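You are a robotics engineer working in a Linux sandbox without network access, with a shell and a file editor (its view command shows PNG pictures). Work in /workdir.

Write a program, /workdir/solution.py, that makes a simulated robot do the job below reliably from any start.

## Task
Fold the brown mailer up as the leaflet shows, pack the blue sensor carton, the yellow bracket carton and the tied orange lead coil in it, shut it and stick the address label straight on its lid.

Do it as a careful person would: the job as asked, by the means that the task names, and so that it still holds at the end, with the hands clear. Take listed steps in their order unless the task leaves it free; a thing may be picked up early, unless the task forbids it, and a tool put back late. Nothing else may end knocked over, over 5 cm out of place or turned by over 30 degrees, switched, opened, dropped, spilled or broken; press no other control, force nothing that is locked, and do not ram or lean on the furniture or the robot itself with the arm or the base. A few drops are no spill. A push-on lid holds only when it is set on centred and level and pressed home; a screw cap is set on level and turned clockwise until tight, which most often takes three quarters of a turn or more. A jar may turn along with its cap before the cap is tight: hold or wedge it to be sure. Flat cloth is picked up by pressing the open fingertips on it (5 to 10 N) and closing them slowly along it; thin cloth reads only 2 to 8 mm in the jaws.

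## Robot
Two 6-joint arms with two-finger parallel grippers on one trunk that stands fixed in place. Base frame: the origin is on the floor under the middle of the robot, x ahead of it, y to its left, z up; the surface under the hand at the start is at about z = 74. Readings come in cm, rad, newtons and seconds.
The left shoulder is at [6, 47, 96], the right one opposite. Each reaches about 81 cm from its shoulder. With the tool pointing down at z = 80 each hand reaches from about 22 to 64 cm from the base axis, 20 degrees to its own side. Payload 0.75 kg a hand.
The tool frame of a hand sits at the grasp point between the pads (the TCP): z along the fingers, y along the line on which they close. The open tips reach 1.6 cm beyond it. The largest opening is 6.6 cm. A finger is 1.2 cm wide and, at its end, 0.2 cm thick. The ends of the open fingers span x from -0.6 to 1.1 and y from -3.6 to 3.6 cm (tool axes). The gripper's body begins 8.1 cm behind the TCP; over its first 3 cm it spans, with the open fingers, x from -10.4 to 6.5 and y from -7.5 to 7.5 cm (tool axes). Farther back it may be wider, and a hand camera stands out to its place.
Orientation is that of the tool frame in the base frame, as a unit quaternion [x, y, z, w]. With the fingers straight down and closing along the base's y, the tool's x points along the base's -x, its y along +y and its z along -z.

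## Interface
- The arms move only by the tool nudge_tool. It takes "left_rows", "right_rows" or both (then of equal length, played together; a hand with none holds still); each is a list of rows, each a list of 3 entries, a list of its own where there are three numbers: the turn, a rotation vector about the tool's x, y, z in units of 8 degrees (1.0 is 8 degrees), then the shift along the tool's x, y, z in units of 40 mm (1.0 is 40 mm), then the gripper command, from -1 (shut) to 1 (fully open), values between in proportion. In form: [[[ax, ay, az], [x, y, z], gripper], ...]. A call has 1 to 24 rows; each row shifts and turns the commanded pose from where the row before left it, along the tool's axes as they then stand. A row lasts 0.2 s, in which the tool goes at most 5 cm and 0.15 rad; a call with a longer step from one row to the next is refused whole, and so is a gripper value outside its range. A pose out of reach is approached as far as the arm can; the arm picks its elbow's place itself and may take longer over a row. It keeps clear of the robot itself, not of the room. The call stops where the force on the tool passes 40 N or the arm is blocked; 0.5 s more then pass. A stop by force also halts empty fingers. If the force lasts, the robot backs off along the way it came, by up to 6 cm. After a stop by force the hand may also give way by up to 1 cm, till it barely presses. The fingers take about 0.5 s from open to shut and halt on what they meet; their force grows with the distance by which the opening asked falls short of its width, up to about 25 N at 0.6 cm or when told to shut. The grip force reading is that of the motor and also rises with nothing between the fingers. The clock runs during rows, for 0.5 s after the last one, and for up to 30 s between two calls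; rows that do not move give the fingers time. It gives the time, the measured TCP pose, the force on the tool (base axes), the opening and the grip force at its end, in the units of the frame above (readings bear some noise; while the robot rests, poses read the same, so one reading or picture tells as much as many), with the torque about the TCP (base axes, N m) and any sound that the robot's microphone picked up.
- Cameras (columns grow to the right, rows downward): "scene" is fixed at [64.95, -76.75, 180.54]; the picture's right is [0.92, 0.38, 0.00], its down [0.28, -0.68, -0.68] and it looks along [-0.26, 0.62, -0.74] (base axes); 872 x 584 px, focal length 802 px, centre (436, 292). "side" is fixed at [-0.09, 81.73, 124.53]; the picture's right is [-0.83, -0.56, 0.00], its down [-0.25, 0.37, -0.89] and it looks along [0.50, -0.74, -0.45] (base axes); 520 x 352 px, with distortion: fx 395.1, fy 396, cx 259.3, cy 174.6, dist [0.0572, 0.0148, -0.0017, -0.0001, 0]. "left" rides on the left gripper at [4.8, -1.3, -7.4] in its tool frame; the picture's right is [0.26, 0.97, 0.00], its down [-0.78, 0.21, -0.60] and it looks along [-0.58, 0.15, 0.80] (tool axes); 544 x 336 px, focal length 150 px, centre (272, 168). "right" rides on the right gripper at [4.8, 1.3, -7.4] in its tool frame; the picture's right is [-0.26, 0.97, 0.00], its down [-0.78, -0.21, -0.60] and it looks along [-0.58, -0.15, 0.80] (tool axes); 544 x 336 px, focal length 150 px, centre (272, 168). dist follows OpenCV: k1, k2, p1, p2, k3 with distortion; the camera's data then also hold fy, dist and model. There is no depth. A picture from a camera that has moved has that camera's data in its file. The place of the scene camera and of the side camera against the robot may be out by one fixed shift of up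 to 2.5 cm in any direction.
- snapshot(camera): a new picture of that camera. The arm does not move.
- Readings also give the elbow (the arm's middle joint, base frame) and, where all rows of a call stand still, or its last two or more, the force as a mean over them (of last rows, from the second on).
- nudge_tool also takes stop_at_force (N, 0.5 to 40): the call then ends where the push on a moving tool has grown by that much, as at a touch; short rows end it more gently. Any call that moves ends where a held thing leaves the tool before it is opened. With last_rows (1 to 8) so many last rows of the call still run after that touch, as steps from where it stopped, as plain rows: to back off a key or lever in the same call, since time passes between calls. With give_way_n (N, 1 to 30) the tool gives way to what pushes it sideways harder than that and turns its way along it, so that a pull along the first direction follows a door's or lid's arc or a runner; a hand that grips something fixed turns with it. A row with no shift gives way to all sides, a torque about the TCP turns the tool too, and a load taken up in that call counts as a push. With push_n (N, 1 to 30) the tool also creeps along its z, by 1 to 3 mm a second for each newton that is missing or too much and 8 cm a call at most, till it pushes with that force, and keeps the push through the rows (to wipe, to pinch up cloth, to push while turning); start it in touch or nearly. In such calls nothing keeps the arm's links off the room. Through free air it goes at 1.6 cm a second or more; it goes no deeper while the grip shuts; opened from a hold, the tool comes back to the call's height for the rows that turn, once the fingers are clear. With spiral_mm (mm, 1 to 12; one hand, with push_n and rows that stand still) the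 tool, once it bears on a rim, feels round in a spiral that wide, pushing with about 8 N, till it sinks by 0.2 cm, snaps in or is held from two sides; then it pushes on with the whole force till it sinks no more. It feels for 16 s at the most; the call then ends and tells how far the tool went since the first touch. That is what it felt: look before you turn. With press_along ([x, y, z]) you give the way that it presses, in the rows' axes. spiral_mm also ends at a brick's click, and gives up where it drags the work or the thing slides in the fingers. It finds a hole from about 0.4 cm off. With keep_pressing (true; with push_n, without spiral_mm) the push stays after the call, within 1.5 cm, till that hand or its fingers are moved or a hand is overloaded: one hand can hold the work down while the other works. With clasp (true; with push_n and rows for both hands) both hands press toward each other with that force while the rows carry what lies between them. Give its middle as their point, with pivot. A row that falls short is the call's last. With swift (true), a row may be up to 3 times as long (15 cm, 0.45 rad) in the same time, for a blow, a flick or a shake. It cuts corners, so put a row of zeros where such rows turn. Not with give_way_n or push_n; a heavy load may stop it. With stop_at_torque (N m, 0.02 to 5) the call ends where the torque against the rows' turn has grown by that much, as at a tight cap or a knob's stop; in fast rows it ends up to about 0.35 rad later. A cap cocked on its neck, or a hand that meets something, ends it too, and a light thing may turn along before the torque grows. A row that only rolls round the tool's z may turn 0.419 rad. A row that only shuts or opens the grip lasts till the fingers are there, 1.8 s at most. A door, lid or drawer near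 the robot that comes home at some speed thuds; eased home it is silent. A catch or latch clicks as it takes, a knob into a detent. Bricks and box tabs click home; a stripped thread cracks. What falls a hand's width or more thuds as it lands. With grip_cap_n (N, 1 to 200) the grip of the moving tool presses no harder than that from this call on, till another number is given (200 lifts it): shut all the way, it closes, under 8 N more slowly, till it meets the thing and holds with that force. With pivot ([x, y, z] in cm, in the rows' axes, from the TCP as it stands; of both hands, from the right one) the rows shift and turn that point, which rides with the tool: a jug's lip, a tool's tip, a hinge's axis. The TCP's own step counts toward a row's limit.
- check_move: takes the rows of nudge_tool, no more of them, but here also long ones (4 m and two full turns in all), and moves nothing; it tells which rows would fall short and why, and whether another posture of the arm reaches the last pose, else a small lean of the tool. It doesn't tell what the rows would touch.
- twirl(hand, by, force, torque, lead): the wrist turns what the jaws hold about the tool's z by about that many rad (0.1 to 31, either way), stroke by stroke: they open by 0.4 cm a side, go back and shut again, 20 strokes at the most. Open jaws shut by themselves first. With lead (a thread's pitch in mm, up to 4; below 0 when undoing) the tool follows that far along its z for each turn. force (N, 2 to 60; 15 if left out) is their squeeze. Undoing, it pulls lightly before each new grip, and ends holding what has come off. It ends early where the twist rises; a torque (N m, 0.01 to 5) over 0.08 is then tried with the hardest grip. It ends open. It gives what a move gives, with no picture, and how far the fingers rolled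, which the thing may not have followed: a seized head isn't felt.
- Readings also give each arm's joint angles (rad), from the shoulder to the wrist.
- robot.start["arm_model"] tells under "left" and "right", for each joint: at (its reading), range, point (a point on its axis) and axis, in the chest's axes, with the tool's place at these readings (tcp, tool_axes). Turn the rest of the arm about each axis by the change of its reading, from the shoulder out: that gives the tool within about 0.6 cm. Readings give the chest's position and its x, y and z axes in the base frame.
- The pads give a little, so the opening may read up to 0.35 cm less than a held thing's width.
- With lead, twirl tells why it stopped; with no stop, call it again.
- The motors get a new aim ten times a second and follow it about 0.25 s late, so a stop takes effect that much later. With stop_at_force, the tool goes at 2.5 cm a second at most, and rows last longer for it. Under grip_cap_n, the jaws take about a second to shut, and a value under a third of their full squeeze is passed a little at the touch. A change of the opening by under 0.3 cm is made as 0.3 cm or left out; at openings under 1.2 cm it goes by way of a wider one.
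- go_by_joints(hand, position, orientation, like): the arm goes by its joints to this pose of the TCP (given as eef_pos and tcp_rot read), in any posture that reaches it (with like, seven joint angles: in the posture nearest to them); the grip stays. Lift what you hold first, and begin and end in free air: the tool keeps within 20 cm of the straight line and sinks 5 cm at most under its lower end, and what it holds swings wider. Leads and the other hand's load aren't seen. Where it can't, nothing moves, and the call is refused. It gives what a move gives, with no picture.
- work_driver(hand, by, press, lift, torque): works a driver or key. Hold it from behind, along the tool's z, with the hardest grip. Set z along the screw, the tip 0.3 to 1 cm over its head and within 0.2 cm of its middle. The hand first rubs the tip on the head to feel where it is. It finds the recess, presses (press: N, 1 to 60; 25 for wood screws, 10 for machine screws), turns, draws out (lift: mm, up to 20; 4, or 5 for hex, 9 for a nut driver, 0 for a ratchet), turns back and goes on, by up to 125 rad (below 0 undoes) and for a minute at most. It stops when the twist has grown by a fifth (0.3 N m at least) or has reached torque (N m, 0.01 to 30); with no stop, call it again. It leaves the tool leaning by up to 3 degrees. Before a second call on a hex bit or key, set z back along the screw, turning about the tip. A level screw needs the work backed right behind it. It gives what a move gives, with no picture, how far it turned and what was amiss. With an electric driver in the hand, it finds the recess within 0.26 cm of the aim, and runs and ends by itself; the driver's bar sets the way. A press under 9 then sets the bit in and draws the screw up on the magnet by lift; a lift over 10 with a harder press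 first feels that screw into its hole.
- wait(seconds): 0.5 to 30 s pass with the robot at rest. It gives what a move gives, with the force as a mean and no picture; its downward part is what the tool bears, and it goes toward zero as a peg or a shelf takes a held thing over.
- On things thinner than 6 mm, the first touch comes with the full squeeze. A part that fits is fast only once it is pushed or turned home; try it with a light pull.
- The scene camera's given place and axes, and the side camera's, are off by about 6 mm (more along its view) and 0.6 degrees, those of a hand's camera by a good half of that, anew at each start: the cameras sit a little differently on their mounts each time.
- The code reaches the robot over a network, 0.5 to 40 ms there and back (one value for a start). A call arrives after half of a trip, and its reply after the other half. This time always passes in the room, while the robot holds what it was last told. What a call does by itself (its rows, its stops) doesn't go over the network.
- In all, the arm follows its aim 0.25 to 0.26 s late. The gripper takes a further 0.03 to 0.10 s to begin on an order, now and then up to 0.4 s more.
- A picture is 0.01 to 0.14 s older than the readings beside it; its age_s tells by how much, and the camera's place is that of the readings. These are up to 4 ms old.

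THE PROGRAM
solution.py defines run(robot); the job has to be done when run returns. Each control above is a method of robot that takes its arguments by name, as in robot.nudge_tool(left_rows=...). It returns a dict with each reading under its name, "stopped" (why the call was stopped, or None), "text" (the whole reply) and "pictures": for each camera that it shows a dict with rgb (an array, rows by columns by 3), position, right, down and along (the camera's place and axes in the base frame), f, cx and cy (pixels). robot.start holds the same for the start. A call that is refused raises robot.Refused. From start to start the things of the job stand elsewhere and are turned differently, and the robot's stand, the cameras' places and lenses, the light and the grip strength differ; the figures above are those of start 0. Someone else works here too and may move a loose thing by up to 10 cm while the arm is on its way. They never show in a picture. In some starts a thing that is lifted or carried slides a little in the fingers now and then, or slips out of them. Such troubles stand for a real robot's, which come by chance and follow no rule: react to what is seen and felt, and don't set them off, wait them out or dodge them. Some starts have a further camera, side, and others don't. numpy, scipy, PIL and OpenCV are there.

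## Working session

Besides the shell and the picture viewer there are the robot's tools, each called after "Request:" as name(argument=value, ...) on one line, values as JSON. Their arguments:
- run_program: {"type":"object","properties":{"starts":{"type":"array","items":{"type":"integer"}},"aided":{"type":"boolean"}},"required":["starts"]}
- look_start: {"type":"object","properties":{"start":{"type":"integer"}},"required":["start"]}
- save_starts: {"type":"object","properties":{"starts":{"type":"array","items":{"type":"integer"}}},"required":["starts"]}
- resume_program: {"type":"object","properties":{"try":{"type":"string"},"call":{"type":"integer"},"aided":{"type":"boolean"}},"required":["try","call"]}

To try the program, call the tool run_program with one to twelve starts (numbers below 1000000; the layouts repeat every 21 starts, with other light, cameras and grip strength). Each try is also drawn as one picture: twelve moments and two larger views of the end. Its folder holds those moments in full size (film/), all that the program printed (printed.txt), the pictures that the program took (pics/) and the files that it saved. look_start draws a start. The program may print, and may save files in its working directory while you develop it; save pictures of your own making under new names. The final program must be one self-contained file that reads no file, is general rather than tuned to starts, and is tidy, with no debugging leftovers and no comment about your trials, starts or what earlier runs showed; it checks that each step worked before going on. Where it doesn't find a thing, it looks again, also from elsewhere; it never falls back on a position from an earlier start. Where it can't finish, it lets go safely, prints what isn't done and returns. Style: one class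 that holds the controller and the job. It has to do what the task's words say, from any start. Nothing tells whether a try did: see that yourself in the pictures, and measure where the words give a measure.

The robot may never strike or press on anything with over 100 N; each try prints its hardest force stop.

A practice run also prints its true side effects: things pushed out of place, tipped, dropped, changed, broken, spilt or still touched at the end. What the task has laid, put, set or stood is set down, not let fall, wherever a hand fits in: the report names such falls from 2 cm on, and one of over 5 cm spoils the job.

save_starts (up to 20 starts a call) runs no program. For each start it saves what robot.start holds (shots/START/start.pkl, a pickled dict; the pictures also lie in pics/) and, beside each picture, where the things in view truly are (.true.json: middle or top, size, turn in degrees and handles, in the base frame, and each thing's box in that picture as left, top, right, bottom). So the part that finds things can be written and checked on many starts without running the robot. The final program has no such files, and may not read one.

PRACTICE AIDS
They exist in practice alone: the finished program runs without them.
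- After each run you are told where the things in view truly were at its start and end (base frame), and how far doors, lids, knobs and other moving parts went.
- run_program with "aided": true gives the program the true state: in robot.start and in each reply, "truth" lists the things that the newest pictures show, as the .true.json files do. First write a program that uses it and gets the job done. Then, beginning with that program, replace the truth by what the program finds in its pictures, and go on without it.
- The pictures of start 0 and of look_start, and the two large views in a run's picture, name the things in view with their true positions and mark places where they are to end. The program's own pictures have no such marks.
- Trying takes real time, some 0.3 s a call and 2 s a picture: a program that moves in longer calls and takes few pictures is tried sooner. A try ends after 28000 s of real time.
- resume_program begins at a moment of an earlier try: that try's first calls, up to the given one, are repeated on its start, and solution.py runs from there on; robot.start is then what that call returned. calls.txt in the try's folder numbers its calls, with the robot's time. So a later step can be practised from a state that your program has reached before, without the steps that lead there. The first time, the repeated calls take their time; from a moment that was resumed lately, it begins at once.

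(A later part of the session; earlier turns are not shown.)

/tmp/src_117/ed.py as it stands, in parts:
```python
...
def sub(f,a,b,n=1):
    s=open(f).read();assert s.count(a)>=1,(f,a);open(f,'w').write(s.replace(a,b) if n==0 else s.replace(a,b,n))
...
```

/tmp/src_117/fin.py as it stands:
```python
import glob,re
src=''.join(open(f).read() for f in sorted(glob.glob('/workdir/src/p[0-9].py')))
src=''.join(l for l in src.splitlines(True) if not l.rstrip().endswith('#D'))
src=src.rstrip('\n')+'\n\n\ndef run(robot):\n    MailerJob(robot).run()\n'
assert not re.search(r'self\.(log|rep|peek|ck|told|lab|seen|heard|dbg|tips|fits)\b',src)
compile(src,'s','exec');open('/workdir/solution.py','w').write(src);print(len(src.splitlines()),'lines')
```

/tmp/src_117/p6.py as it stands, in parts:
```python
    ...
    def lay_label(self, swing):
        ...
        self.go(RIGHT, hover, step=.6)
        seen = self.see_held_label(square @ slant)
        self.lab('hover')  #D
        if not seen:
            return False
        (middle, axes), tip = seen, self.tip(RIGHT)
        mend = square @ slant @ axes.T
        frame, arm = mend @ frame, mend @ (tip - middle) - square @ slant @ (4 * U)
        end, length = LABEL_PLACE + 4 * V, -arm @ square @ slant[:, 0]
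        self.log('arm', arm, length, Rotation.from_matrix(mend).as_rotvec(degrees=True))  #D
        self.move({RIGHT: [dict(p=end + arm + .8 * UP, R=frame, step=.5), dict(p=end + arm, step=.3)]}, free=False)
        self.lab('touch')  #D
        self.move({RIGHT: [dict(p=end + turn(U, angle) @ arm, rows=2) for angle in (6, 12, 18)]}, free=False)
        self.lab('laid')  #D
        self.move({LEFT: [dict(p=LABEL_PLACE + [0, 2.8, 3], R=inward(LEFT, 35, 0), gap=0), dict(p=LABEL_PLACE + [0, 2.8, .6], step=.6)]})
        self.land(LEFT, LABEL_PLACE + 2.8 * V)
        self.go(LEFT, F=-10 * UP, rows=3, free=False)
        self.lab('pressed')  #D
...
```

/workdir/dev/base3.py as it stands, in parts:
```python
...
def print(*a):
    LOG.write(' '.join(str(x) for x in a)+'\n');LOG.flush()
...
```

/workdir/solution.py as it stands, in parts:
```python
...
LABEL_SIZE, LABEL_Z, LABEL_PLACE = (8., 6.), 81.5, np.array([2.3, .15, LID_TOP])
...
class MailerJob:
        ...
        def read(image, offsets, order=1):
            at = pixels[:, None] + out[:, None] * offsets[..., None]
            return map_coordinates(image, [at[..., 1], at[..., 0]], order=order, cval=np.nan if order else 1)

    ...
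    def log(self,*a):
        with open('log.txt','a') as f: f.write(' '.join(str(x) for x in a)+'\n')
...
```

```bash
cd /workdir/src; cat p8.py
```

```text
    # ------------------------------------------------------------------ the job

    def gaze_at(self, middle, u, v, distance, side, lean, hands=(LEFT, RIGHT)):
        """Bring each hand's camera to bear on a spot on its own side of a place (base frame). Their views."""
        self.move({hand: self.from_base(self.gaze(middle + SQUARE @ [hand * u, v, 0], distance, SQUARE @ inward(hand, lean, side)))
                   for hand in hands})
        return [self.snap(hand) for hand in hands]

    def rest(self, hand):
        """Take a hand up and out to its own side."""
        self.move({hand: [dict(p=self.tip(hand) * [1, 1, 0] + max(self.tip(hand)[2], 16) * UP, F=[0, 0, 0]),
                          self.from_base(dict(p=[34, 3 - hand * 24, BENCH_Z + 20], R=SQUARE @ inward(hand, 20), gap=OPEN))]})

    def locate_blank(self, views):
        """Find the flat blank anywhere on the bench: in these views or, failing that, in new ones."""
        for y in (0, 8, -8, None):
            found = self.find_blank(views)
            if found:
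                self.state[PLACE] = found
                self.expect(shift=2.5, yaw=4)
                return
            if y is not None:
                views = self.gaze_at(np.array([36, y, BENCH_Z]), 15, 0, 26, -90, 5)
        raise RuntimeError('the blank is nowhere to be seen')

    def survey(self):
        """Find the blank, learn from it where the hands truly are, and find the goods."""
        self.views = [self.prepare(hand, dict(self.last['pictures'][NAME[hand]])) for hand in NAME]
        self.measure_bench(self.views)
        self.locate_blank(self.views)
        for posture in ((15, 0, 24, -90, 5), (15, 3, 20, 0, 10), (13, 0, 20, 90, 5), (15, -3, 22, 0, 15), (6, 3, 16, -90, 25), (2, -5, 20, -90, 45)):
            views = self.gaze_at(np.clip(self.world(5 * V), [36, -5, 0], [max(self.leaflet - 24, 37), 8, 99]), *posture)
            for view in views:
                self.sight_fingertips(view)
                if not self.absorb(view):
                    self.locate_blank(views)
                    self.absorb(view)
            self.views += views
        self.measure_bench(self.views[2:])
        self.log('bench', self.bench_edge, self.leaflet)  #D
        self.rest(RIGHT)
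        self.find_goods(*GOODS)

    def overview(self, hands=(LEFT, RIGHT), flat=False):
        """Look at the mailer with these hands; where it is not as expected, search more widely. The views."""
        for attempt in range(4):
            views = self.gaze_at(self.world(4 * V * flat + 2 * UP), 9, -4 - 2 * flat, 15 + 5 * min(attempt, 2), -90, 40, hands)
            if sum([self.absorb(view) for view in views]) >= (1 if attempt else len(hands)):
                return views
            if flat:
                self.locate_blank(views)
            else:
                self.expect(shift=1 + 2.5 * attempt, yaw=3 + 5 * attempt)
        raise RuntimeError('the mailer is not where it should be')

    def starting_x(self):
        return np.clip(min(self.leaflet - 28.5, max(self.bench_edge + 9, 32)), 30, 36.3)

    def working_x(self):
        return np.clip(self.bench_edge + 10, 41, 43.5)

    def clear_bench(self):
        """Move the goods out of the way of the folding, and to where they can be taken for packing."""
        pivots = np.array([self.world(4 * V)[:2], [self.working_x() + 4, 6], [self.starting_x() + 4, 9]])
        for name in sorted(GOODS, key=lambda name: -self.goods[name][0][1]) * 3:
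            place = self.goods[name][0][:2]
            in_the_way = np.linalg.norm(pivots - place, axis=1).min() < 29.5 or abs(place[0] - self.working_x()) < 10 and place[1] < 46
            if in_the_way or not self.choose_grip(name, False):
                self.park(name)

    def place_blank(self):
        """Drag the blank square to the robot, its lid just short of the leaflet."""
        goal = np.array([self.starting_x(), 9, -np.pi / 2])
        for _ in range(10):
            self.overview(flat=True)
            miss = goal - self.state[PLACE]
            if np.abs(miss[:2]).max() < 1.2 and abs(wrap(miss[2])) < .07:
                self.state[PLACE[2]] = goal[2] - wrap(miss[2])
                return
            self.drag(*goal[:2])
        raise RuntimeError('the blank would not slide to its place')

    def raise_wall(self, end):
        """Stand the back (+1) or the front (-1) wall up."""
        wall, ear = WALL[end], WALL[end] + ' ear'
        for _ in range(4):
            frame = inward(RIGHT, 0, 90, pitch=10 * (self.state[PLACE[0]] > 37))
            self.go(RIGHT, [9, -2, 12], frame, gap=OPEN)
            self.hold(RIGHT, 5.6, -1.5, frame, OPEN)
            self.expect(shift=.2, yaw=1)
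            self.inspect(LEFT, [-10, 5 * end, 0])
            angle = self.pinch_ear(end)
            if angle:
                self.crank_wall(end, angle, self.working_x(), 6)
                self.expect({wall: 90, (ear, LEFT): -12 - 8 * end, (ear, RIGHT): -30 - 12 * end}, 8, shift=.7, yaw=3)
                self.expect({'lid': 0}, 3)
            else:
                self.let_go(LEFT)
                self.expect({(ear, LEFT): 15}, 15, shift=.5, yaw=2)
            self.rise(RIGHT, height=13)
            self.overview()
            self.peek()  #D
            if self.angle(wall) > 70:
                return
            if self.angle(wall) > 15:
                break
        raise RuntimeError(f'the {wall} wall does not stand')

    def fold_ears(self, hand):
        """Fold both ears of a side in, while the other hand holds the other side's flap down."""
        frame, ends = inward(-hand, 12, 180), list(WALL)
        for _ in range(3):
            self.go(-hand, [-hand * 19, -2, 12], frame, gap=OPEN)
            self.hold(-hand, -hand * 18.5, 0, frame, OPEN)
            for end in ends:
                self.fold_ear(hand, end)
                self.expect({(WALL[end] + ' ear', hand): 86}, 5, shift=.3, yaw=1)
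            self.expect({name: self.angle(name) - 3 for name in WALL.values()}, 5)
            self.rise(-hand)
            views = self.overview()
            ends = [end for end in WALL if self.sticks_out((WALL[end] + ' ear', hand), views)]
            self.log('ears out', ends)  #D
            if not ends:
                return
        raise RuntimeError(f'a {NAME[hand]} ear does not stay in')

    def take_front(self, hand):
        for _ in range(3):
            if self.pinch_front(hand):
                return
            self.let_go(hand)
            self.expect({'front': self.angle('front')}, 6, shift=1, yaw=3)
            self.overview()
        raise RuntimeError('the front wall could not be gripped')

    def lock_side(self, hand):
        """Roll a side wall over its ears and lock it, while the other hand holds the mailer by its front wall."""
        flap, raised, self.clicks = [(part, hand) for part in ('outer', 'ridge', 'inner')], False, 0
        for _ in range(4):
            self.take_front(-hand)
            self.slide(-hand, *((39.5, 11.3) if hand == RIGHT else (44, 4)))
            self.expect({'front': 89}, 2, shift=.5, yaw=2)
            self.inspect(hand, [hand * 11, -3, 2])
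            if not raised:
                self.get_under(hand, 21.3 if hand == LEFT else 9.5)
            raised |= self.roll_wall(hand, ROLL_AGAIN if raised else ROLL_OVER) > .6
            if self.clicks:
                break
            self.let_go(-hand)
            self.expect(zip(flap, np.multiply(raised, (60, 45, 75))), 5 + 15 * raised, shift=1, yaw=3)
            self.expect({wall: self.angle(wall) - 2 for wall in WALL.values()}, 5)
            self.overview()
        else:
            raise RuntimeError(f'the {NAME[hand]} wall did not lock')
        self.expect({**dict(zip(flap, (90, 80, 99))), ('front ear', hand): 90, ('back ear', hand): 90}, .5)
        if hand == RIGHT:
            self.rest(hand)
            self.slide(-hand, *HANDY)
        self.let_go(-hand)
        self.expect({'back': 88}, 3, shift=.5, yaw=1.5)
        self.overview()
        self.bear_on_wall(hand)
        self.rep('borne', hand, finger=-hand)  #D
        self.peek()  #D
        self.move({hand: [dict(rows=3), dict(p=self.tip(hand) + 1.5 * UP, F=[0, 0, 0], rows=4), dict(p=[hand * 14, 0, 13], R=inward(hand, 40))]})
        self.expect(zip(flap, (90, 93, 87)), .5, shift=.4, yaw=1)
        self.look(hand)

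    def pack_goods(self):
        self.packing = True
        self.rest(RIGHT)
        for name in GOODS:
            self.pack(name)
        self.ferry(FREE, SQUARE @ inward(LEFT, 10, 180), 14)

    def view_lid(self, angles, spread, hands=(LEFT,)):
        """Look at the lid, expecting its creases to stand near these angles."""
        self.expect(angles, spread, shift=.8, yaw=3)
        self.move({hand: self.gaze([hand * 5, -2, 7], 14, inward(hand, 42)) for hand in hands})
        if not self.look(*hands):
            self.overview(hands)

    def fold_tuck(self):
        """Crease the tuck; a mailer that has strayed is first slid back."""
        for _ in range(4):
            self.view_lid({'lid': 0}, 2, NAME)
            if (np.abs(self.state[PLACE] - [*HANDY, -np.pi / 2]) > (2.5, 3, .12)).any():
                hand = LEFT if self.state[PLACE[1]] > -2 else RIGHT
                self.rest(-hand)
                self.take_front(hand)
                self.slide(hand, *HANDY)
                self.let_go(hand)
            elif self.crease_tuck(LEFT):
                self.expect({'tuck': 46}, 6, shift=.5, yaw=1)
                self.go(LEFT, [-16, 0, 24], inward(LEFT, 25, 0))
                return
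        raise RuntimeError('the tuck could not be gripped')

    def shut(self):
        """Put the wings in, and shut the lid with the tuck inside the front wall."""
        for _ in range(7):
            home = False
            if self.lid_angle() + self.angle('tuck') > 150:
                home = self.press_lid(LEFT)
            elif self.ready_lid():
                self.view_lid({name: self.angle(name) for name in ('lid', 'tuck')}, 5)
                self.ck('wings')  #D
                self.close_lid(LEFT)
            else:
                self.view_lid({name: self.angle(name) for name in ('lid', ('wing', LEFT), ('wing', RIGHT))}, 6, NAME)
                continue
            self.view_lid({'lid': 70, 'tuck': 85}, 15, NAME)
            self.peek()  #D
            if home and self.lid_angle() > 79:
                self.expect({'lid': 91, 'tuck': 89}, 2)
                return
            if self.lid_angle() < 40:
                self.view_lid({('wing', hand): 55 for hand in NAME}, 10, NAME)
        raise RuntimeError('the lid is not shut')

    def ready_lid(self):
        """Bring the lid to half shut, its wings inside and the mailer held. False if the wings could not be gripped."""
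        if self.lid_angle() < 40:
            return self.enter_wings()
        self.pin_lid(RIGHT)
        if self.lid_angle() > 55:
            self.lift_lid(LEFT)
        return True

    def stick_label(self):
        """Take the label off its feeder, stick it on the lid, and check that it sits straight."""
        for _ in range(3):
            seen = self.find_label()
            if not seen:
                raise RuntimeError('the label is not on its feeder')
            self.lab('found')  #D
            swing = self.take_label(*seen)
            if swing is None:
                continue
            self.view_lid({}, 0)
            self.ck('label')  #D
            if self.lay_label(swing):
                break
        else:
            raise RuntimeError('the label could not be peeled off')
        self.rub_label()
        self.move({LEFT: self.gaze(LABEL_PLACE, 12, inward(LEFT, 25))})
        view, axes = self.snap(LEFT), self.mailer_frame()[1] @ turn(UP, 90)
        self.absorb(view)
        seen = self.see_label(view, self.world(LABEL_PLACE), axes, 3)
        self.lab('end')  #D
        if not seen or abs(seen[1][:, 0] @ axes[:, 1]) > .1:
            raise RuntimeError('the label is not seen straight on the lid')

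    def steps(self):
        return (('find the blank and the goods', self.survey), ('move the goods aside', self.clear_bench),
                ('lay the blank square', self.place_blank),
                ('raise the back wall', lambda: self.raise_wall(1)), ('raise the front wall', lambda: self.raise_wall(-1)),
                ('fold the left ears in', lambda: self.fold_ears(LEFT)), ('fold the right ears in', lambda: self.fold_ears(RIGHT)),
                ('lock the left wall', lambda: self.lock_side(LEFT)), ('lock the right wall', lambda: self.lock_side(RIGHT)),
                ('pack the goods', self.pack_goods), ('crease the tuck', self.fold_tuck), ('shut the lid', self.shut),
                ('stick the label on', self.stick_label))

    def withdraw(self, hand):
        """Set down what a hand still carries, let go, and take the hand clear."""
        self.settle(hand)
        if hand == LEFT and not self.gap[hand] and self.opening(hand) > 1:
            self.set_down(self.tip(hand) * [1, 1, 0] + .5 * UP)
        self.let_go(hand, min(self.opening(hand) + 2, OPEN))
        self.rest(hand)

    def run(self):
        left = list(self.steps())
        try:
            while left:
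                left[0][1]()
                del left[0]
            print('The mailer is folded, packed, shut and labelled.')
        except (RuntimeError, self.robot.Refused) as trouble:
            print(f'Stopped: {trouble}. Not done:', ', '.join(what for what, _ in left))
        for hand in NAME:
            try:
                self.withdraw(hand)
            except (RuntimeError, self.robot.Refused) as trouble:
                print(f'The {NAME[hand]} hand stays where it is: {trouble}.')
```

```bash
cd /workdir/src; cat > /tmp/e1.py <<'EOF'
exec(open('/workdir/src/ed.py').read())
sub('p6.py',"        end, length = LABEL_PLACE + 4 * V, -arm @ square @ slant[:, 0]\n        self.log('arm', arm, length, Rotation","        end = LABEL_PLACE + 4 * V\n        self.log('arm', arm, Rotation")
EOF
cat ed.py; python3 /tmp/e1.py; python3 fin.py; cat > /tmp/unused.py <<'EOF'
import ast,re,collections
src=open('/workdir/solution.py').read();t=ast.parse(src)
names=collections.Counter(n.id for n in ast.walk(t) if isinstance(n,ast.Name) and isinstance(n.ctx,ast.Load))
attrs=collections.Counter(n.attr for n in ast.walk(t) if isinstance(n,ast.Attribute) and isinstance(n.ctx,ast.Load))
for n in t.body:
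    if isinstance(n,ast.Assign):
        for x in ast.walk(n.targets[0]):
            if isinstance(x,ast.Name) and not names[x.id]: print('const unused',x.id)
    if isinstance(n,ast.FunctionDef) and not names[n.name]: print('fn unused',n.name)
    if isinstance(n,ast.ClassDef):
        for m in n.body:
            if isinstance(m,ast.FunctionDef):
                if not attrs[m.name]: print('method unused',m.name)
                st={x.id for x in ast.walk(m) if isinstance(x,ast.Name) and isinstance(x.ctx,ast.Store)}|{a.arg for x in ast.walk(m) if isinstance(x,ast.arguments) for a in x.args}
                ld={x.id for x in ast.walk(m) if isinstance(x,ast.Name) and isinstance(x.ctx,ast.Load)}
                u=st-ld-{'_','self'}
                if u: print('locals unused',m.name,u)
for n in ast.walk(t):
    if isinstance(n,ast.Attribute) and isinstance(n.ctx,ast.Store) and not attrs[n.attr]: print('attr unused',n.attr)
print(max(map(len,src.splitlines())), sum(len(l)>140 for l in src.splitlines()))
EOF
python3 /tmp/unused.py; grep -n "open(\|import " /workdir/solution.py
```

```text
import re
def sub(f,a,b,n=1):
    s=open(f).read();assert s.count(a)>=1,(f,a);open(f,'w').write(s.replace(a,b) if n==0 else s.replace(a,b,n))
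def fn(f,name,new):
    s=open(f).read();m=re.search(r'    (@staticmethod\n    )?def '+name+r'\(.*?(?=\n    def |\n    @static|\n    # ---|\Z)',s,re.S);assert m,name
    open(f,'w').write(s[:m.start()]+new.strip('\n')+'\n'*bool(new.strip())+s[m.end()+(not new.strip()):])
1693 lines
method unused __init__
159 15
7:import re
8:from contextlib import suppress
10:import cv2
11:import numpy as np
12:from scipy.ndimage import map_coordinates
13:from scipy.spatial.transform import Rotation
```

View /workdir/start0/pics/000_scene.png

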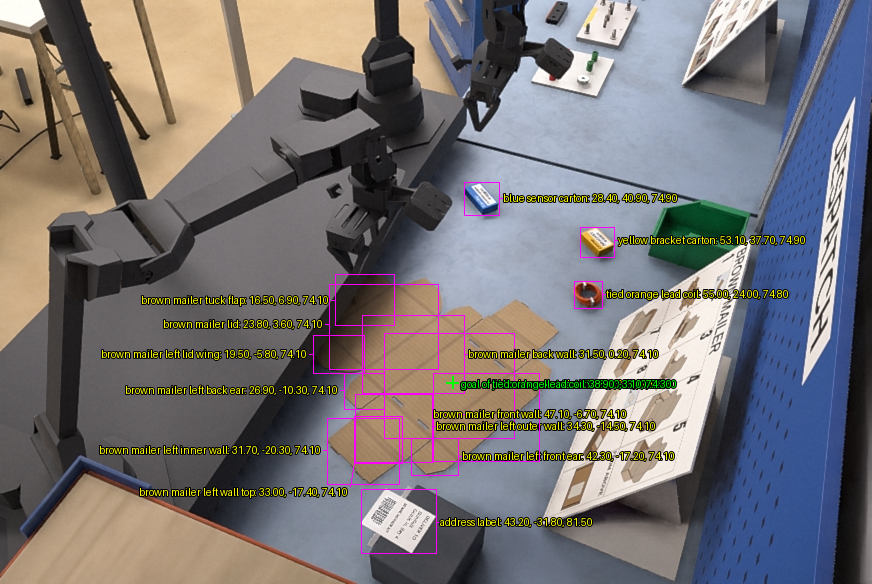

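Request:
run_program(starts=[115,116,117,118,119,120,121,122,123,124], aided=false)

```text
start 115: the program ran to its end; ended at 899 s after 480 calls; force stops 0; side effects: none; picture: runs/118_start115/film.png
truly, at the start (base frame, cm): brown mailer middle [40.4, 5.2, 74.1], turned 86.0 degrees; blue sensor carton middle [60.1, 41.3, 74.9], turned -38.0 degrees; brown mailer inside top [40.0, 5.2, 74.3], turned 86.0 degrees; yellow bracket carton middle [45.6, 39.3, 74.9], turned -128.0 degrees; tied orange lead coil middle [53.1, 30.8, 74.8], turned 115.0 degrees; address label middle [50.1, -38.3, 81.5], turned -68.0 degrees; brown mailer left back ear middle [31.1, -5.6, 74.1], turned to 0.0 degrees (shut 90.0, open 0.0); brown mailer left lid wing middle [22.6, -3.8, 74.1], turned to 0.0 degrees (shut 90.0, open 0.0); brown mailer left outer wall middle [39.5, -7.0, 74.1], turned to -0.0 degrees (shut 90.0, open 0.0); brown mailer back wall middle [31.9, 5.9, 74.1], turned to -0.0 degrees (shut 90.0, open 0.0); brown mailer left wall top middle [39.2, -10.2, 74.1], turned to 0.0 degrees (shut 90.0, open 0.0); brown mailer lid middle [23.5, 6.5, 74.1], turned to -0.0 degrees (shut 90.0, open 0.0); brown mailer left inner wall middle [39.0, -13.4, 74.1], turned to 0.0 degrees (shut 90.0, open 0.0); brown mailer tuck flap middle [15.5, 7.1, 74.1], turned to -0.0 degrees (shut 90.0, open 0.0); brown mailer left front ear middle [47.9, -6.9, 74.1], turned to -0.0 degrees (shut 90.0, open 0.0); brown mailer right inner wall middle [41.8, 23.8, 74.1], turned to 0.0 degrees (shut 90.0, open 0.0)
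truly, at the end (base frame, cm): brown mailer middle [39.5, 2.6, 74.1], turned -87.0 degrees; blue sensor carton middle [40.1, 8.3, 75.2], turned 3.0 degrees; brown mailer inside top [39.9, 2.6, 74.3], turned -87.0 degrees; yellow bracket carton middle [41.5, 3.6, 75.2], turned -179.0 degrees; tied orange lead coil middle [38.3, -2.4, 75.1], turned 137.0 degrees; address label middle [39.8, 0.5, 79.9], turned -89.0 degrees; brown mailer right wall top middle [39.9, -6.4, 79.9], turned to 94.7 degrees (shut 90.0, open 0.0); brown mailer left wall top middle [39.1, 11.6, 79.9], turned to 92.4 degrees (shut 90.0, open 0.0); brown mailer right front ear middle [36.7, -6.5, 76.9], turned to 89.5 degrees (shut 90.0, open 0.0); brown mailer right outer wall middle [39.9, -6.7, 77.1], turned to 89.6 degrees (shut 90.0, open 0.0); brown mailer left front ear middle [35.9, 11.5, 76.9], turned to 89.5 degrees (shut 90.0, open 0.0); brown mailer left outer wall middle [39.1, 12.0, 77.1], turned to 89.5 degrees (shut 90.0, open 0.0); brown mailer right lid wing middle [39.9, -5.6, 77.6], turned to 88.6 degrees (shut 90.0, open 0.0); brown mailer right inner wall middle [39.9, -6.0, 77.0], turned to 84.8 degrees (shut 90.0, open 0.0); brown mailer left lid wing middle [39.2, 10.8, 77.6], turned to 88.9 degrees (shut 90.0, open 0.0); brown mailer left inner wall middle [39.2, 11.2, 77.1], turned to 86.9 degrees (shut 90.0, open 0.0)
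truly, parts that move: brown mailer left back ear turns from 90 (shut) to 0 (open) degrees: 0 at the start, -72.9 to 146.2 on the way, 89.5 at the end; brown mailer left lid wing turns from 90 (shut) to 0 (open) degrees: 0 at the start, 0 to 93.8 on the way, 88.9 at the end; brown mailer left outer wall turns from 90 (shut) to 0 (open) degrees: -0 at the start, -0.2 to 90.5 on the way, 89.5 at the end; brown mailer back wall turns from 90 (shut) to 0 (open) degrees: -0 at the start, -0.1 to 161.3 on the way, 91.1 at the end; brown mailer left wall top turns from 90 (shut) to 0 (open) degrees: 0 at the start, -0.4 to 98.8 on the way, 92.4 at the end; brown mailer lid turns from 90 (shut) to 0 (open) degrees: -0 at the start, -0.9 to 91.3 on the way, 91.3 at the end; brown mailer left inner wall turns from 90 (shut) to 0 (open) degrees: 0 at the start, 0 to 110.2 on the way, 86.9 at the end; brown mailer tuck flap turns from 90 (shut) to 0 (open) degrees: -0 at the start, -0.2 to 127 on the way, 88.2 at the end
The mailer is folded, packed, shut and labelled.

start 116: the program ran to its end; ended at 870 s after 456 calls; force stops 0; side effects: none; picture: runs/118_start116/film.png
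truly, at the start (base frame, cm): brown mailer middle [39.1, 7.8, 74.1], turned 148.0 degrees; blue sensor carton middle [56.7, 39.7, 74.9], turned -117.0 degrees; brown mailer inside top [38.9, 7.4, 74.3], turned 148.0 degrees; yellow bracket carton middle [44.1, 42.9, 74.9], turned -64.0 degrees; tied orange lead coil middle [38.3, 30.0, 74.8], turned -44.0 degrees; address label middle [42.8, -32.4, 81.5], turned -125.0 degrees; brown mailer back wall middle [34.6, 0.5, 74.1], turned to -0.0 degrees (shut 90.0, open 0.0); brown mailer lid middle [30.2, -6.7, 74.1], turned to -0.0 degrees (shut 90.0, open 0.0); brown mailer right front ear middle [33.7, 21.0, 74.1], turned to -0.0 degrees (shut 90.0, open 0.0); brown mailer left back ear middle [44.5, -5.4, 74.1], turned to 0.0 degrees (shut 90.0, open 0.0); brown mailer left lid wing middle [38.9, -12.1, 74.1], turned to 0.0 degrees (shut 90.0, open 0.0); brown mailer right lid wing middle [21.4, -1.3, 74.1], turned to 0.0 degrees (shut 90.0, open 0.0); brown mailer right back ear middle [24.9, 6.6, 74.1], turned to 0.0 degrees (shut 90.0, open 0.0); brown mailer tuck flap middle [26.0, -13.5, 74.1], turned to -0.0 degrees (shut 90.0, open 0.0); brown mailer left outer wall middle [49.5, 1.4, 74.1], turned to -0.0 degrees (shut 90.0, open 0.0); brown mailer right wall top middle [25.9, 15.9, 74.1], turned to 0.0 degrees (shut 90.0, open 0.0)
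truly, at the end (base frame, cm): brown mailer middle [39.7, 2.8, 74.1], turned -88.0 degrees; blue sensor carton middle [40.2, 8.3, 75.2], turned -178.0 degrees; brown mailer inside top [40.1, 2.8, 74.3], turned -88.0 degrees; yellow bracket carton middle [41.3, 3.6, 75.2], turned -1.0 degrees; tied orange lead coil middle [38.4, -2.4, 75.1], turned 89.0 degrees; address label middle [40.0, 0.6, 79.9], turned -90.0 degrees; brown mailer left wall top middle [39.4, 11.8, 79.9], turned to 92.9 degrees (shut 90.0, open 0.0); brown mailer right wall top middle [40.0, -6.2, 79.9], turned to 93.6 degrees (shut 90.0, open 0.0); brown mailer right front ear middle [36.8, -6.3, 76.9], turned to 89.5 degrees (shut 90.0, open 0.0); brown mailer left front ear middle [36.2, 11.7, 76.9], turned to 89.5 degrees (shut 90.0, open 0.0); brown mailer left outer wall middle [39.4, 12.1, 77.1], turned to 89.5 degrees (shut 90.0, open 0.0); brown mailer right outer wall middle [40.0, -6.6, 77.1], turned to 89.5 degrees (shut 90.0, open 0.0); brown mailer left lid wing middle [39.5, 11.0, 77.6], turned to 88.9 degrees (shut 90.0, open 0.0); brown mailer right lid wing middle [40.0, -5.5, 77.6], turned to 88.9 degrees (shut 90.0, open 0.0); brown mailer left inner wall middle [39.5, 11.4, 77.1], turned to 86.4 degrees (shut 90.0, open 0.0); brown mailer right inner wall middle [40.0, -5.9, 77.1], turned to 85.7 degrees (shut 90.0, open 0.0)
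truly, parts that move: brown mailer back wall turns from 90 (shut) to 0 (open) degrees: -0 at the start, -0 to 161 on the way, 91.1 at the end; brown mailer lid turns from 90 (shut) to 0 (open) degrees: -0 at the start, -0.2 to 91.3 on the way, 91.3 at the end; brown mailer right front ear turns from 90 (shut) to 0 (open) degrees: -0 at the start, -33 to 152.6 on the way, 89.5 at the end; brown mailer left back ear turns from 90 (shut) to 0 (open) degrees: 0 at the start, -72.4 to 144.7 on the way, 89.5 at the end; brown mailer left lid wing turns from 90 (shut) to 0 (open) degrees: 0 at the start, 0 to 94.1 on the way, 88.9 at the end; brown mailer right lid wing turns from 90 (shut) to 0 (open) degrees: 0 at the start, 0 to 95.5 on the way, 88.9 at the end; brown mailer right back ear turns from 90 (shut) to 0 (open) degrees: 0 at the start, -74.3 to 148.5 on the way, 89.5 at the end; brown mailer tuck flap turns from 90 (shut) to 0 (open) degrees: -0 at the start, -0.7 to 125.3 on the way, 88.3 at the end
The mailer is folded, packed, shut and labelled.

start 117: the program ran to its end; ended at 880 s after 459 calls; force stops 0; side effects: none; picture: runs/118_start117/film.png
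truly, at the start (base frame, cm): brown mailer middle [39.0, -11.4, 74.1], turned -95.0 degrees; blue sensor carton middle [34.3, 25.0, 74.9], turned -61.0 degrees; brown mailer inside top [39.4, -11.4, 74.3], turned -95.0 degrees; yellow bracket carton middle [45.3, 24.0, 74.9], turned -11.0 degrees; tied orange lead coil middle [59.4, 20.6, 74.8], turned -65.0 degrees; address label middle [50.2, -33.3, 81.5], turned -85.0 degrees; brown mailer right outer wall middle [37.9, -23.6, 74.1], turned to -0.0 degrees (shut 90.0, open 0.0); brown mailer back wall middle [47.5, -12.1, 74.1], turned to -0.0 degrees (shut 90.0, open 0.0); brown mailer front wall middle [30.5, -10.7, 74.1], turned to 0.0 degrees (shut 90.0, open 0.0); brown mailer right back ear middle [46.4, -23.6, 74.1], turned to 0.0 degrees (shut 90.0, open 0.0); brown mailer right front ear middle [29.6, -22.1, 74.1], turned to -0.0 degrees (shut 90.0, open 0.0); brown mailer right wall top middle [37.7, -26.8, 74.1], turned to 0.0 degrees (shut 90.0, open 0.0); brown mailer right inner wall middle [37.4, -30.0, 74.1], turned to 0.0 degrees (shut 90.0, open 0.0); brown mailer left outer wall middle [40.0, 0.8, 74.1], turned to -0.0 degrees (shut 90.0, open 0.0); brown mailer lid middle [55.8, -12.8, 74.1], turned to -0.0 degrees (shut 90.0, open 0.0); brown mailer left back ear middle [48.3, -0.7, 74.1], turned to 0.0 degrees (shut 90.0, open 0.0)
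truly, at the end (base frame, cm): brown mailer middle [38.9, 3.3, 74.1], turned -88.0 degrees; blue sensor carton middle [39.8, 8.8, 75.2], turned 1.0 degrees; brown mailer inside top [39.3, 3.3, 74.3], turned -88.0 degrees; yellow bracket carton middle [40.9, 4.1, 75.2], turned 2.0 degrees; tied orange lead coil middle [38.0, -1.7, 75.1], turned 7.0 degrees; address label middle [39.3, 1.3, 79.9], turned -90.0 degrees; brown mailer left wall top middle [38.7, 12.3, 79.9], turned to 92.1 degrees (shut 90.0, open 0.0); brown mailer right wall top middle [39.2, -5.7, 79.9], turned to 94.8 degrees (shut 90.0, open 0.0); brown mailer left front ear middle [35.5, 12.2, 76.9], turned to 89.5 degrees (shut 90.0, open 0.0); brown mailer right front ear middle [36.0, -5.8, 76.9], turned to 89.5 degrees (shut 90.0, open 0.0); brown mailer left outer wall middle [38.7, 12.6, 77.1], turned to 89.5 degrees (shut 90.0, open 0.0); brown mailer right outer wall middle [39.2, -6.1, 77.1], turned to 89.6 degrees (shut 90.0, open 0.0); brown mailer left lid wing middle [38.7, 11.5, 77.6], turned to 88.9 degrees (shut 90.0, open 0.0); brown mailer left inner wall middle [38.7, 11.9, 77.1], turned to 87.2 degrees (shut 90.0, open 0.0); brown mailer right lid wing middle [39.2, -5.0, 77.6], turned to 88.1 degrees (shut 90.0, open 0.0); brown mailer right inner wall middle [39.2, -5.4, 77.0], turned to 85.2 degrees (shut 90.0, open 0.0)
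truly, parts that move: brown mailer right outer wall turns from 90 (shut) to 0 (open) degrees: -0 at the start, -3.5 to 90.5 on the way, 89.6 at the end; brown mailer back wall turns from 90 (shut) to 0 (open) degrees: -0 at the start, -0 to 160.7 on the way, 91.1 at the end; brown mailer front wall turns from 90 (shut) to 0 (open) degrees: 0 at the start, 0 to 90.1 on the way, 89.3 at the end; brown mailer right back ear turns from 90 (shut) to 0 (open) degrees: 0 at the start, -73.3 to 148.2 on the way, 89.5 at the end; brown mailer right front ear turns from 90 (shut) to 0 (open) degrees: -0 at the start, -27.8 to 147.5 on the way, 89.5 at the end; brown mailer right wall top turns from 90 (shut) to 0 (open) degrees: 0 at the start, -0.3 to 99.4 on the way, 94.8 at the end; brown mailer right inner wall turns from 90 (shut) to 0 (open) degrees: 0 at the start, 0 to 110.2 on the way, 85.2 at the end; brown mailer left outer wall turns from 90 (shut) to 0 (open) degrees: -0 at the start, -0.2 to 90.5 on the way, 89.5 at the end
The mailer is folded, packed, shut and labelled.

start 118: the program ran to its end; ended at 848 s after 441 calls; force stops 0; side effects: none; picture: runs/118_start118/film.png
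truly, at the start (base frame, cm): brown mailer middle [26.3, -4.8, 74.1], turned -75.0 degrees; blue sensor carton middle [44.5, 23.3, 74.9], turned -173.0 degrees; brown mailer inside top [26.7, -4.7, 74.3], turned -75.0 degrees; yellow bracket carton middle [34.9, 33.4, 74.9], turned 19.0 degrees; tied orange lead coil middle [61.4, 31.2, 74.8], turned 3.0 degrees; address label middle [40.5, -38.4, 81.5], turned -60.0 degrees; brown mailer right outer wall middle [29.4, -16.6, 74.1], turned to -0.0 degrees (shut 90.0, open 0.0); brown mailer front wall middle [18.1, -7.0, 74.1], turned to 0.0 degrees (shut 90.0, open 0.0); brown mailer back wall middle [34.6, -2.6, 74.1], turned to -0.0 degrees (shut 90.0, open 0.0); brown mailer right front ear middle [21.1, -18.0, 74.1], turned to -0.0 degrees (shut 90.0, open 0.0); brown mailer right back ear middle [37.4, -13.7, 74.1], turned to 0.0 degrees (shut 90.0, open 0.0); brown mailer right wall top middle [30.3, -19.8, 74.1], turned to 0.0 degrees (shut 90.0, open 0.0); brown mailer left lid wing middle [40.1, 9.6, 74.1], turned to 0.0 degrees (shut 90.0, open 0.0); brown mailer right inner wall middle [31.1, -22.8, 74.1], turned to 0.0 degrees (shut 90.0, open 0.0); brown mailer left outer wall middle [23.2, 7.1, 74.1], turned to -0.0 degrees (shut 90.0, open 0.0); brown mailer left front ear middle [15.2, 4.2, 74.1], turned to -0.0 degrees (shut 90.0, open 0.0)
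truly, at the end (base frame, cm): brown mailer middle [39.7, 3.3, 74.1], turned -88.0 degrees; blue sensor carton middle [40.5, 9.3, 75.2], turned 180.0 degrees; brown mailer inside top [40.1, 3.4, 74.3], turned -88.0 degrees; yellow bracket carton middle [41.5, 4.5, 75.2], turned -179.0 degrees; tied orange lead coil middle [38.6, -1.4, 75.1], turned 52.0 degrees; address label middle [39.8, 1.2, 79.9], turned -89.0 degrees; brown mailer left wall top middle [39.4, 12.3, 79.9], turned to 92.3 degrees (shut 90.0, open 0.0); brown mailer right wall top middle [40.1, -5.7, 79.9], turned to 94.8 degrees (shut 90.0, open 0.0); brown mailer left outer wall middle [39.4, 12.7, 77.1], turned to 89.5 degrees (shut 90.0, open 0.0); brown mailer right front ear middle [36.9, -5.8, 76.9], turned to 89.5 degrees (shut 90.0, open 0.0); brown mailer left lid wing middle [39.5, 11.6, 77.6], turned to 88.9 degrees (shut 90.0, open 0.0); brown mailer left inner wall middle [39.4, 12.0, 77.1], turned to 87.0 degrees (shut 90.0, open 0.0); brown mailer right outer wall middle [40.1, -6.0, 77.1], turned to 89.6 degrees (shut 90.0, open 0.0); label feeder middle [44.2, -36.2, 77.7], turned -60.0 degrees; brown mailer right lid wing middle [40.1, -4.9, 77.6], turned to 88.3 degrees (shut 90.0, open 0.0); brown mailer right inner wall middle [40.1, -5.3, 77.0], turned to 85.1 degrees (shut 90.0, open 0.0)
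truly, parts that move: brown mailer right outer wall turns from 90 (shut) to 0 (open) degrees: -0 at the start, -8.2 to 90.5 on the way, 89.6 at the end; brown mailer front wall turns from 90 (shut) to 0 (open) degrees: 0 at the start, 0 to 149.8 on the way, 89.4 at the end; brown mailer back wall turns from 90 (shut) to 0 (open) degrees: -0 at the start, -0 to 161.1 on the way, 91.1 at the end; brown mailer right front ear turns from 90 (shut) to 0 (open) degrees: -0 at the start, -34 to 150.6 on the way, 89.5 at the end; brown mailer right back ear turns from 90 (shut) to 0 (open) degrees: 0 at the start, -74.6 to 144.2 on the way, 89.5 at the end; brown mailer right wall top turns from 90 (shut) to 0 (open) degrees: 0 at the start, -0.3 to 98.8 on the way, 94.8 at the end; brown mailer left lid wing turns from 90 (shut) to 0 (open) degrees: 0 at the start, 0 to 93.1 on the way, 88.9 at the end; brown mailer right inner wall turns from 90 (shut) to 0 (open) degrees: 0 at the start, 0 to 108.6 on the way, 85.1 at the end
The mailer is folded, packed, shut and labelled.

start 119: the program ran to its end; ended at 844 s after 429 calls; force stops 0; side effects: none; picture: runs/118_start119/film.png
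truly, at the start (base frame, cm): brown mailer middle [36.5, 6.1, 74.1], turned -99.0 degrees; blue sensor carton middle [53.2, 41.8, 74.9], turned -97.0 degrees; brown mailer inside top [36.9, 6.0, 74.3], turned -99.0 degrees; yellow bracket carton middle [58.0, 26.7, 74.9], turned -71.0 degrees; tied orange lead coil middle [40.7, 35.4, 74.8], turned -57.0 degrees; address label middle [42.0, -38.3, 81.5], turned -86.0 degrees; brown mailer left inner wall middle [39.4, 24.5, 74.1], turned to 0.0 degrees (shut 90.0, open 0.0); brown mailer left wall top middle [38.9, 21.4, 74.1], turned to 0.0 degrees (shut 90.0, open 0.0); brown mailer left outer wall middle [38.4, 18.2, 74.1], turned to -0.0 degrees (shut 90.0, open 0.0); brown mailer right front ear middle [26.5, -4.0, 74.1], turned to -0.0 degrees (shut 90.0, open 0.0); brown mailer left back ear middle [46.6, 16.1, 74.1], turned to 0.0 degrees (shut 90.0, open 0.0); brown mailer right outer wall middle [34.7, -6.0, 74.1], turned to -0.0 degrees (shut 90.0, open 0.0); brown mailer right wall top middle [34.2, -9.2, 74.1], turned to 0.0 degrees (shut 90.0, open 0.0); brown mailer right inner wall middle [33.7, -12.4, 74.1], turned to 0.0 degrees (shut 90.0, open 0.0); brown mailer left front ear middle [30.0, 18.7, 74.1], turned to -0.0 degrees (shut 90.0, open 0.0); brown mailer front wall middle [28.1, 7.4, 74.1], turned to 0.0 degrees (shut 90.0, open 0.0)
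truly, at the end (base frame, cm): brown mailer middle [40.2, 4.0, 74.1], turned -88.0 degrees; blue sensor carton middle [40.7, 9.8, 75.2], turned -177.0 degrees; brown mailer inside top [40.6, 4.0, 74.3], turned -88.0 degrees; yellow bracket carton middle [41.9, 5.0, 75.2], turned 2.0 degrees; tied orange lead coil middle [39.0, -0.8, 75.1], turned 15.0 degrees; address label middle [40.4, 1.9, 79.9], turned -89.0 degrees; brown mailer left wall top middle [39.8, 13.0, 79.9], turned to 92.2 degrees (shut 90.0, open 0.0); brown mailer left front ear middle [36.6, 12.9, 76.9], turned to 89.5 degrees (shut 90.0, open 0.0); brown mailer left outer wall middle [39.8, 13.4, 77.1], turned to 89.5 degrees (shut 90.0, open 0.0); brown mailer right wall top middle [40.5, -5.0, 79.9], turned to 94.1 degrees (shut 90.0, open 0.0); brown mailer left lid wing middle [39.9, 12.2, 77.6], turned to 88.9 degrees (shut 90.0, open 0.0); brown mailer left inner wall middle [39.8, 12.6, 77.1], turned to 87.1 degrees (shut 90.0, open 0.0); brown mailer left back ear middle [42.9, 13.1, 76.9], turned to 89.5 degrees (shut 90.0, open 0.0); brown mailer right front ear middle [37.4, -5.1, 76.9], turned to 89.5 degrees (shut 90.0, open 0.0); brown mailer right outer wall middle [40.6, -5.3, 77.1], turned to 89.5 degrees (shut 90.0, open 0.0); brown mailer right lid wing middle [40.6, -4.2, 77.6], turned to 88.9 degrees (shut 90.0, open 0.0)
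truly, parts that move: brown mailer left inner wall turns from 90 (shut) to 0 (open) degrees: 0 at the start, 0 to 110 on the way, 87.1 at the end; brown mailer left wall top turns from 90 (shut) to 0 (open) degrees: 0 at the start, -0.4 to 99.2 on the way, 92.2 at the end; brown mailer left outer wall turns from 90 (shut) to 0 (open) degrees: -0 at the start, -0 to 90.4 on the way, 89.5 at the end; brown mailer right front ear turns from 90 (shut) to 0 (open) degrees: -0 at the start, -31.3 to 152.4 on the way, 89.5 at the end; brown mailer left back ear turns from 90 (shut) to 0 (open) degrees: 0 at the start, -72 to 147.2 on the way, 89.5 at the end; brown mailer right outer wall turns from 90 (shut) to 0 (open) degrees: -0 at the start, -4.9 to 90.5 on the way, 89.5 at the end; brown mailer right wall top turns from 90 (shut) to 0 (open) degrees: 0 at the start, -0.3 to 99.1 on the way, 94.1 at the end; brown mailer right inner wall turns from 90 (shut) to 0 (open) degrees: 0 at the start, 0 to 110 on the way, 85.2 at the end
The mailer is folded, packed, shut and labelled.

start 120: the program ran to its end; ended at 825 s after 429 calls; force stops 0; side effects: none; picture: runs/118_start120/film.png
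truly, at the start (base frame, cm): brown mailer middle [31.0, 4.3, 74.1], turned -69.0 degrees; blue sensor carton middle [32.7, 34.2, 74.9], turned -121.0 degrees; brown mailer inside top [31.4, 4.5, 74.3], turned -69.0 degrees; yellow bracket carton middle [51.8, 28.0, 74.9], turned 145.0 degrees; tied orange lead coil middle [43.7, 48.5, 74.8], turned 16.0 degrees; address label middle [33.6, -33.0, 81.5], turned -97.0 degrees; brown mailer front wall middle [23.0, 1.2, 74.1], turned to 0.0 degrees (shut 90.0, open 0.0); brown mailer right outer wall middle [35.4, -7.1, 74.1], turned to -0.0 degrees (shut 90.0, open 0.0); brown mailer right front ear middle [27.3, -9.4, 74.1], turned to -0.0 degrees (shut 90.0, open 0.0); brown mailer left lid wing middle [43.1, 20.2, 74.1], turned to 0.0 degrees (shut 90.0, open 0.0); brown mailer back wall middle [39.0, 7.5, 74.1], turned to -0.0 degrees (shut 90.0, open 0.0); brown mailer right wall top middle [36.6, -10.1, 74.1], turned to 0.0 degrees (shut 90.0, open 0.0); brown mailer left back ear middle [34.7, 18.1, 74.1], turned to 0.0 degrees (shut 90.0, open 0.0); brown mailer right back ear middle [43.0, -3.3, 74.1], turned to 0.0 degrees (shut 90.0, open 0.0); brown mailer right inner wall middle [37.8, -13.0, 74.1], turned to 0.0 degrees (shut 90.0, open 0.0); brown mailer left front ear middle [19.0, 12.0, 74.1], turned to -0.0 degrees (shut 90.0, open 0.0)
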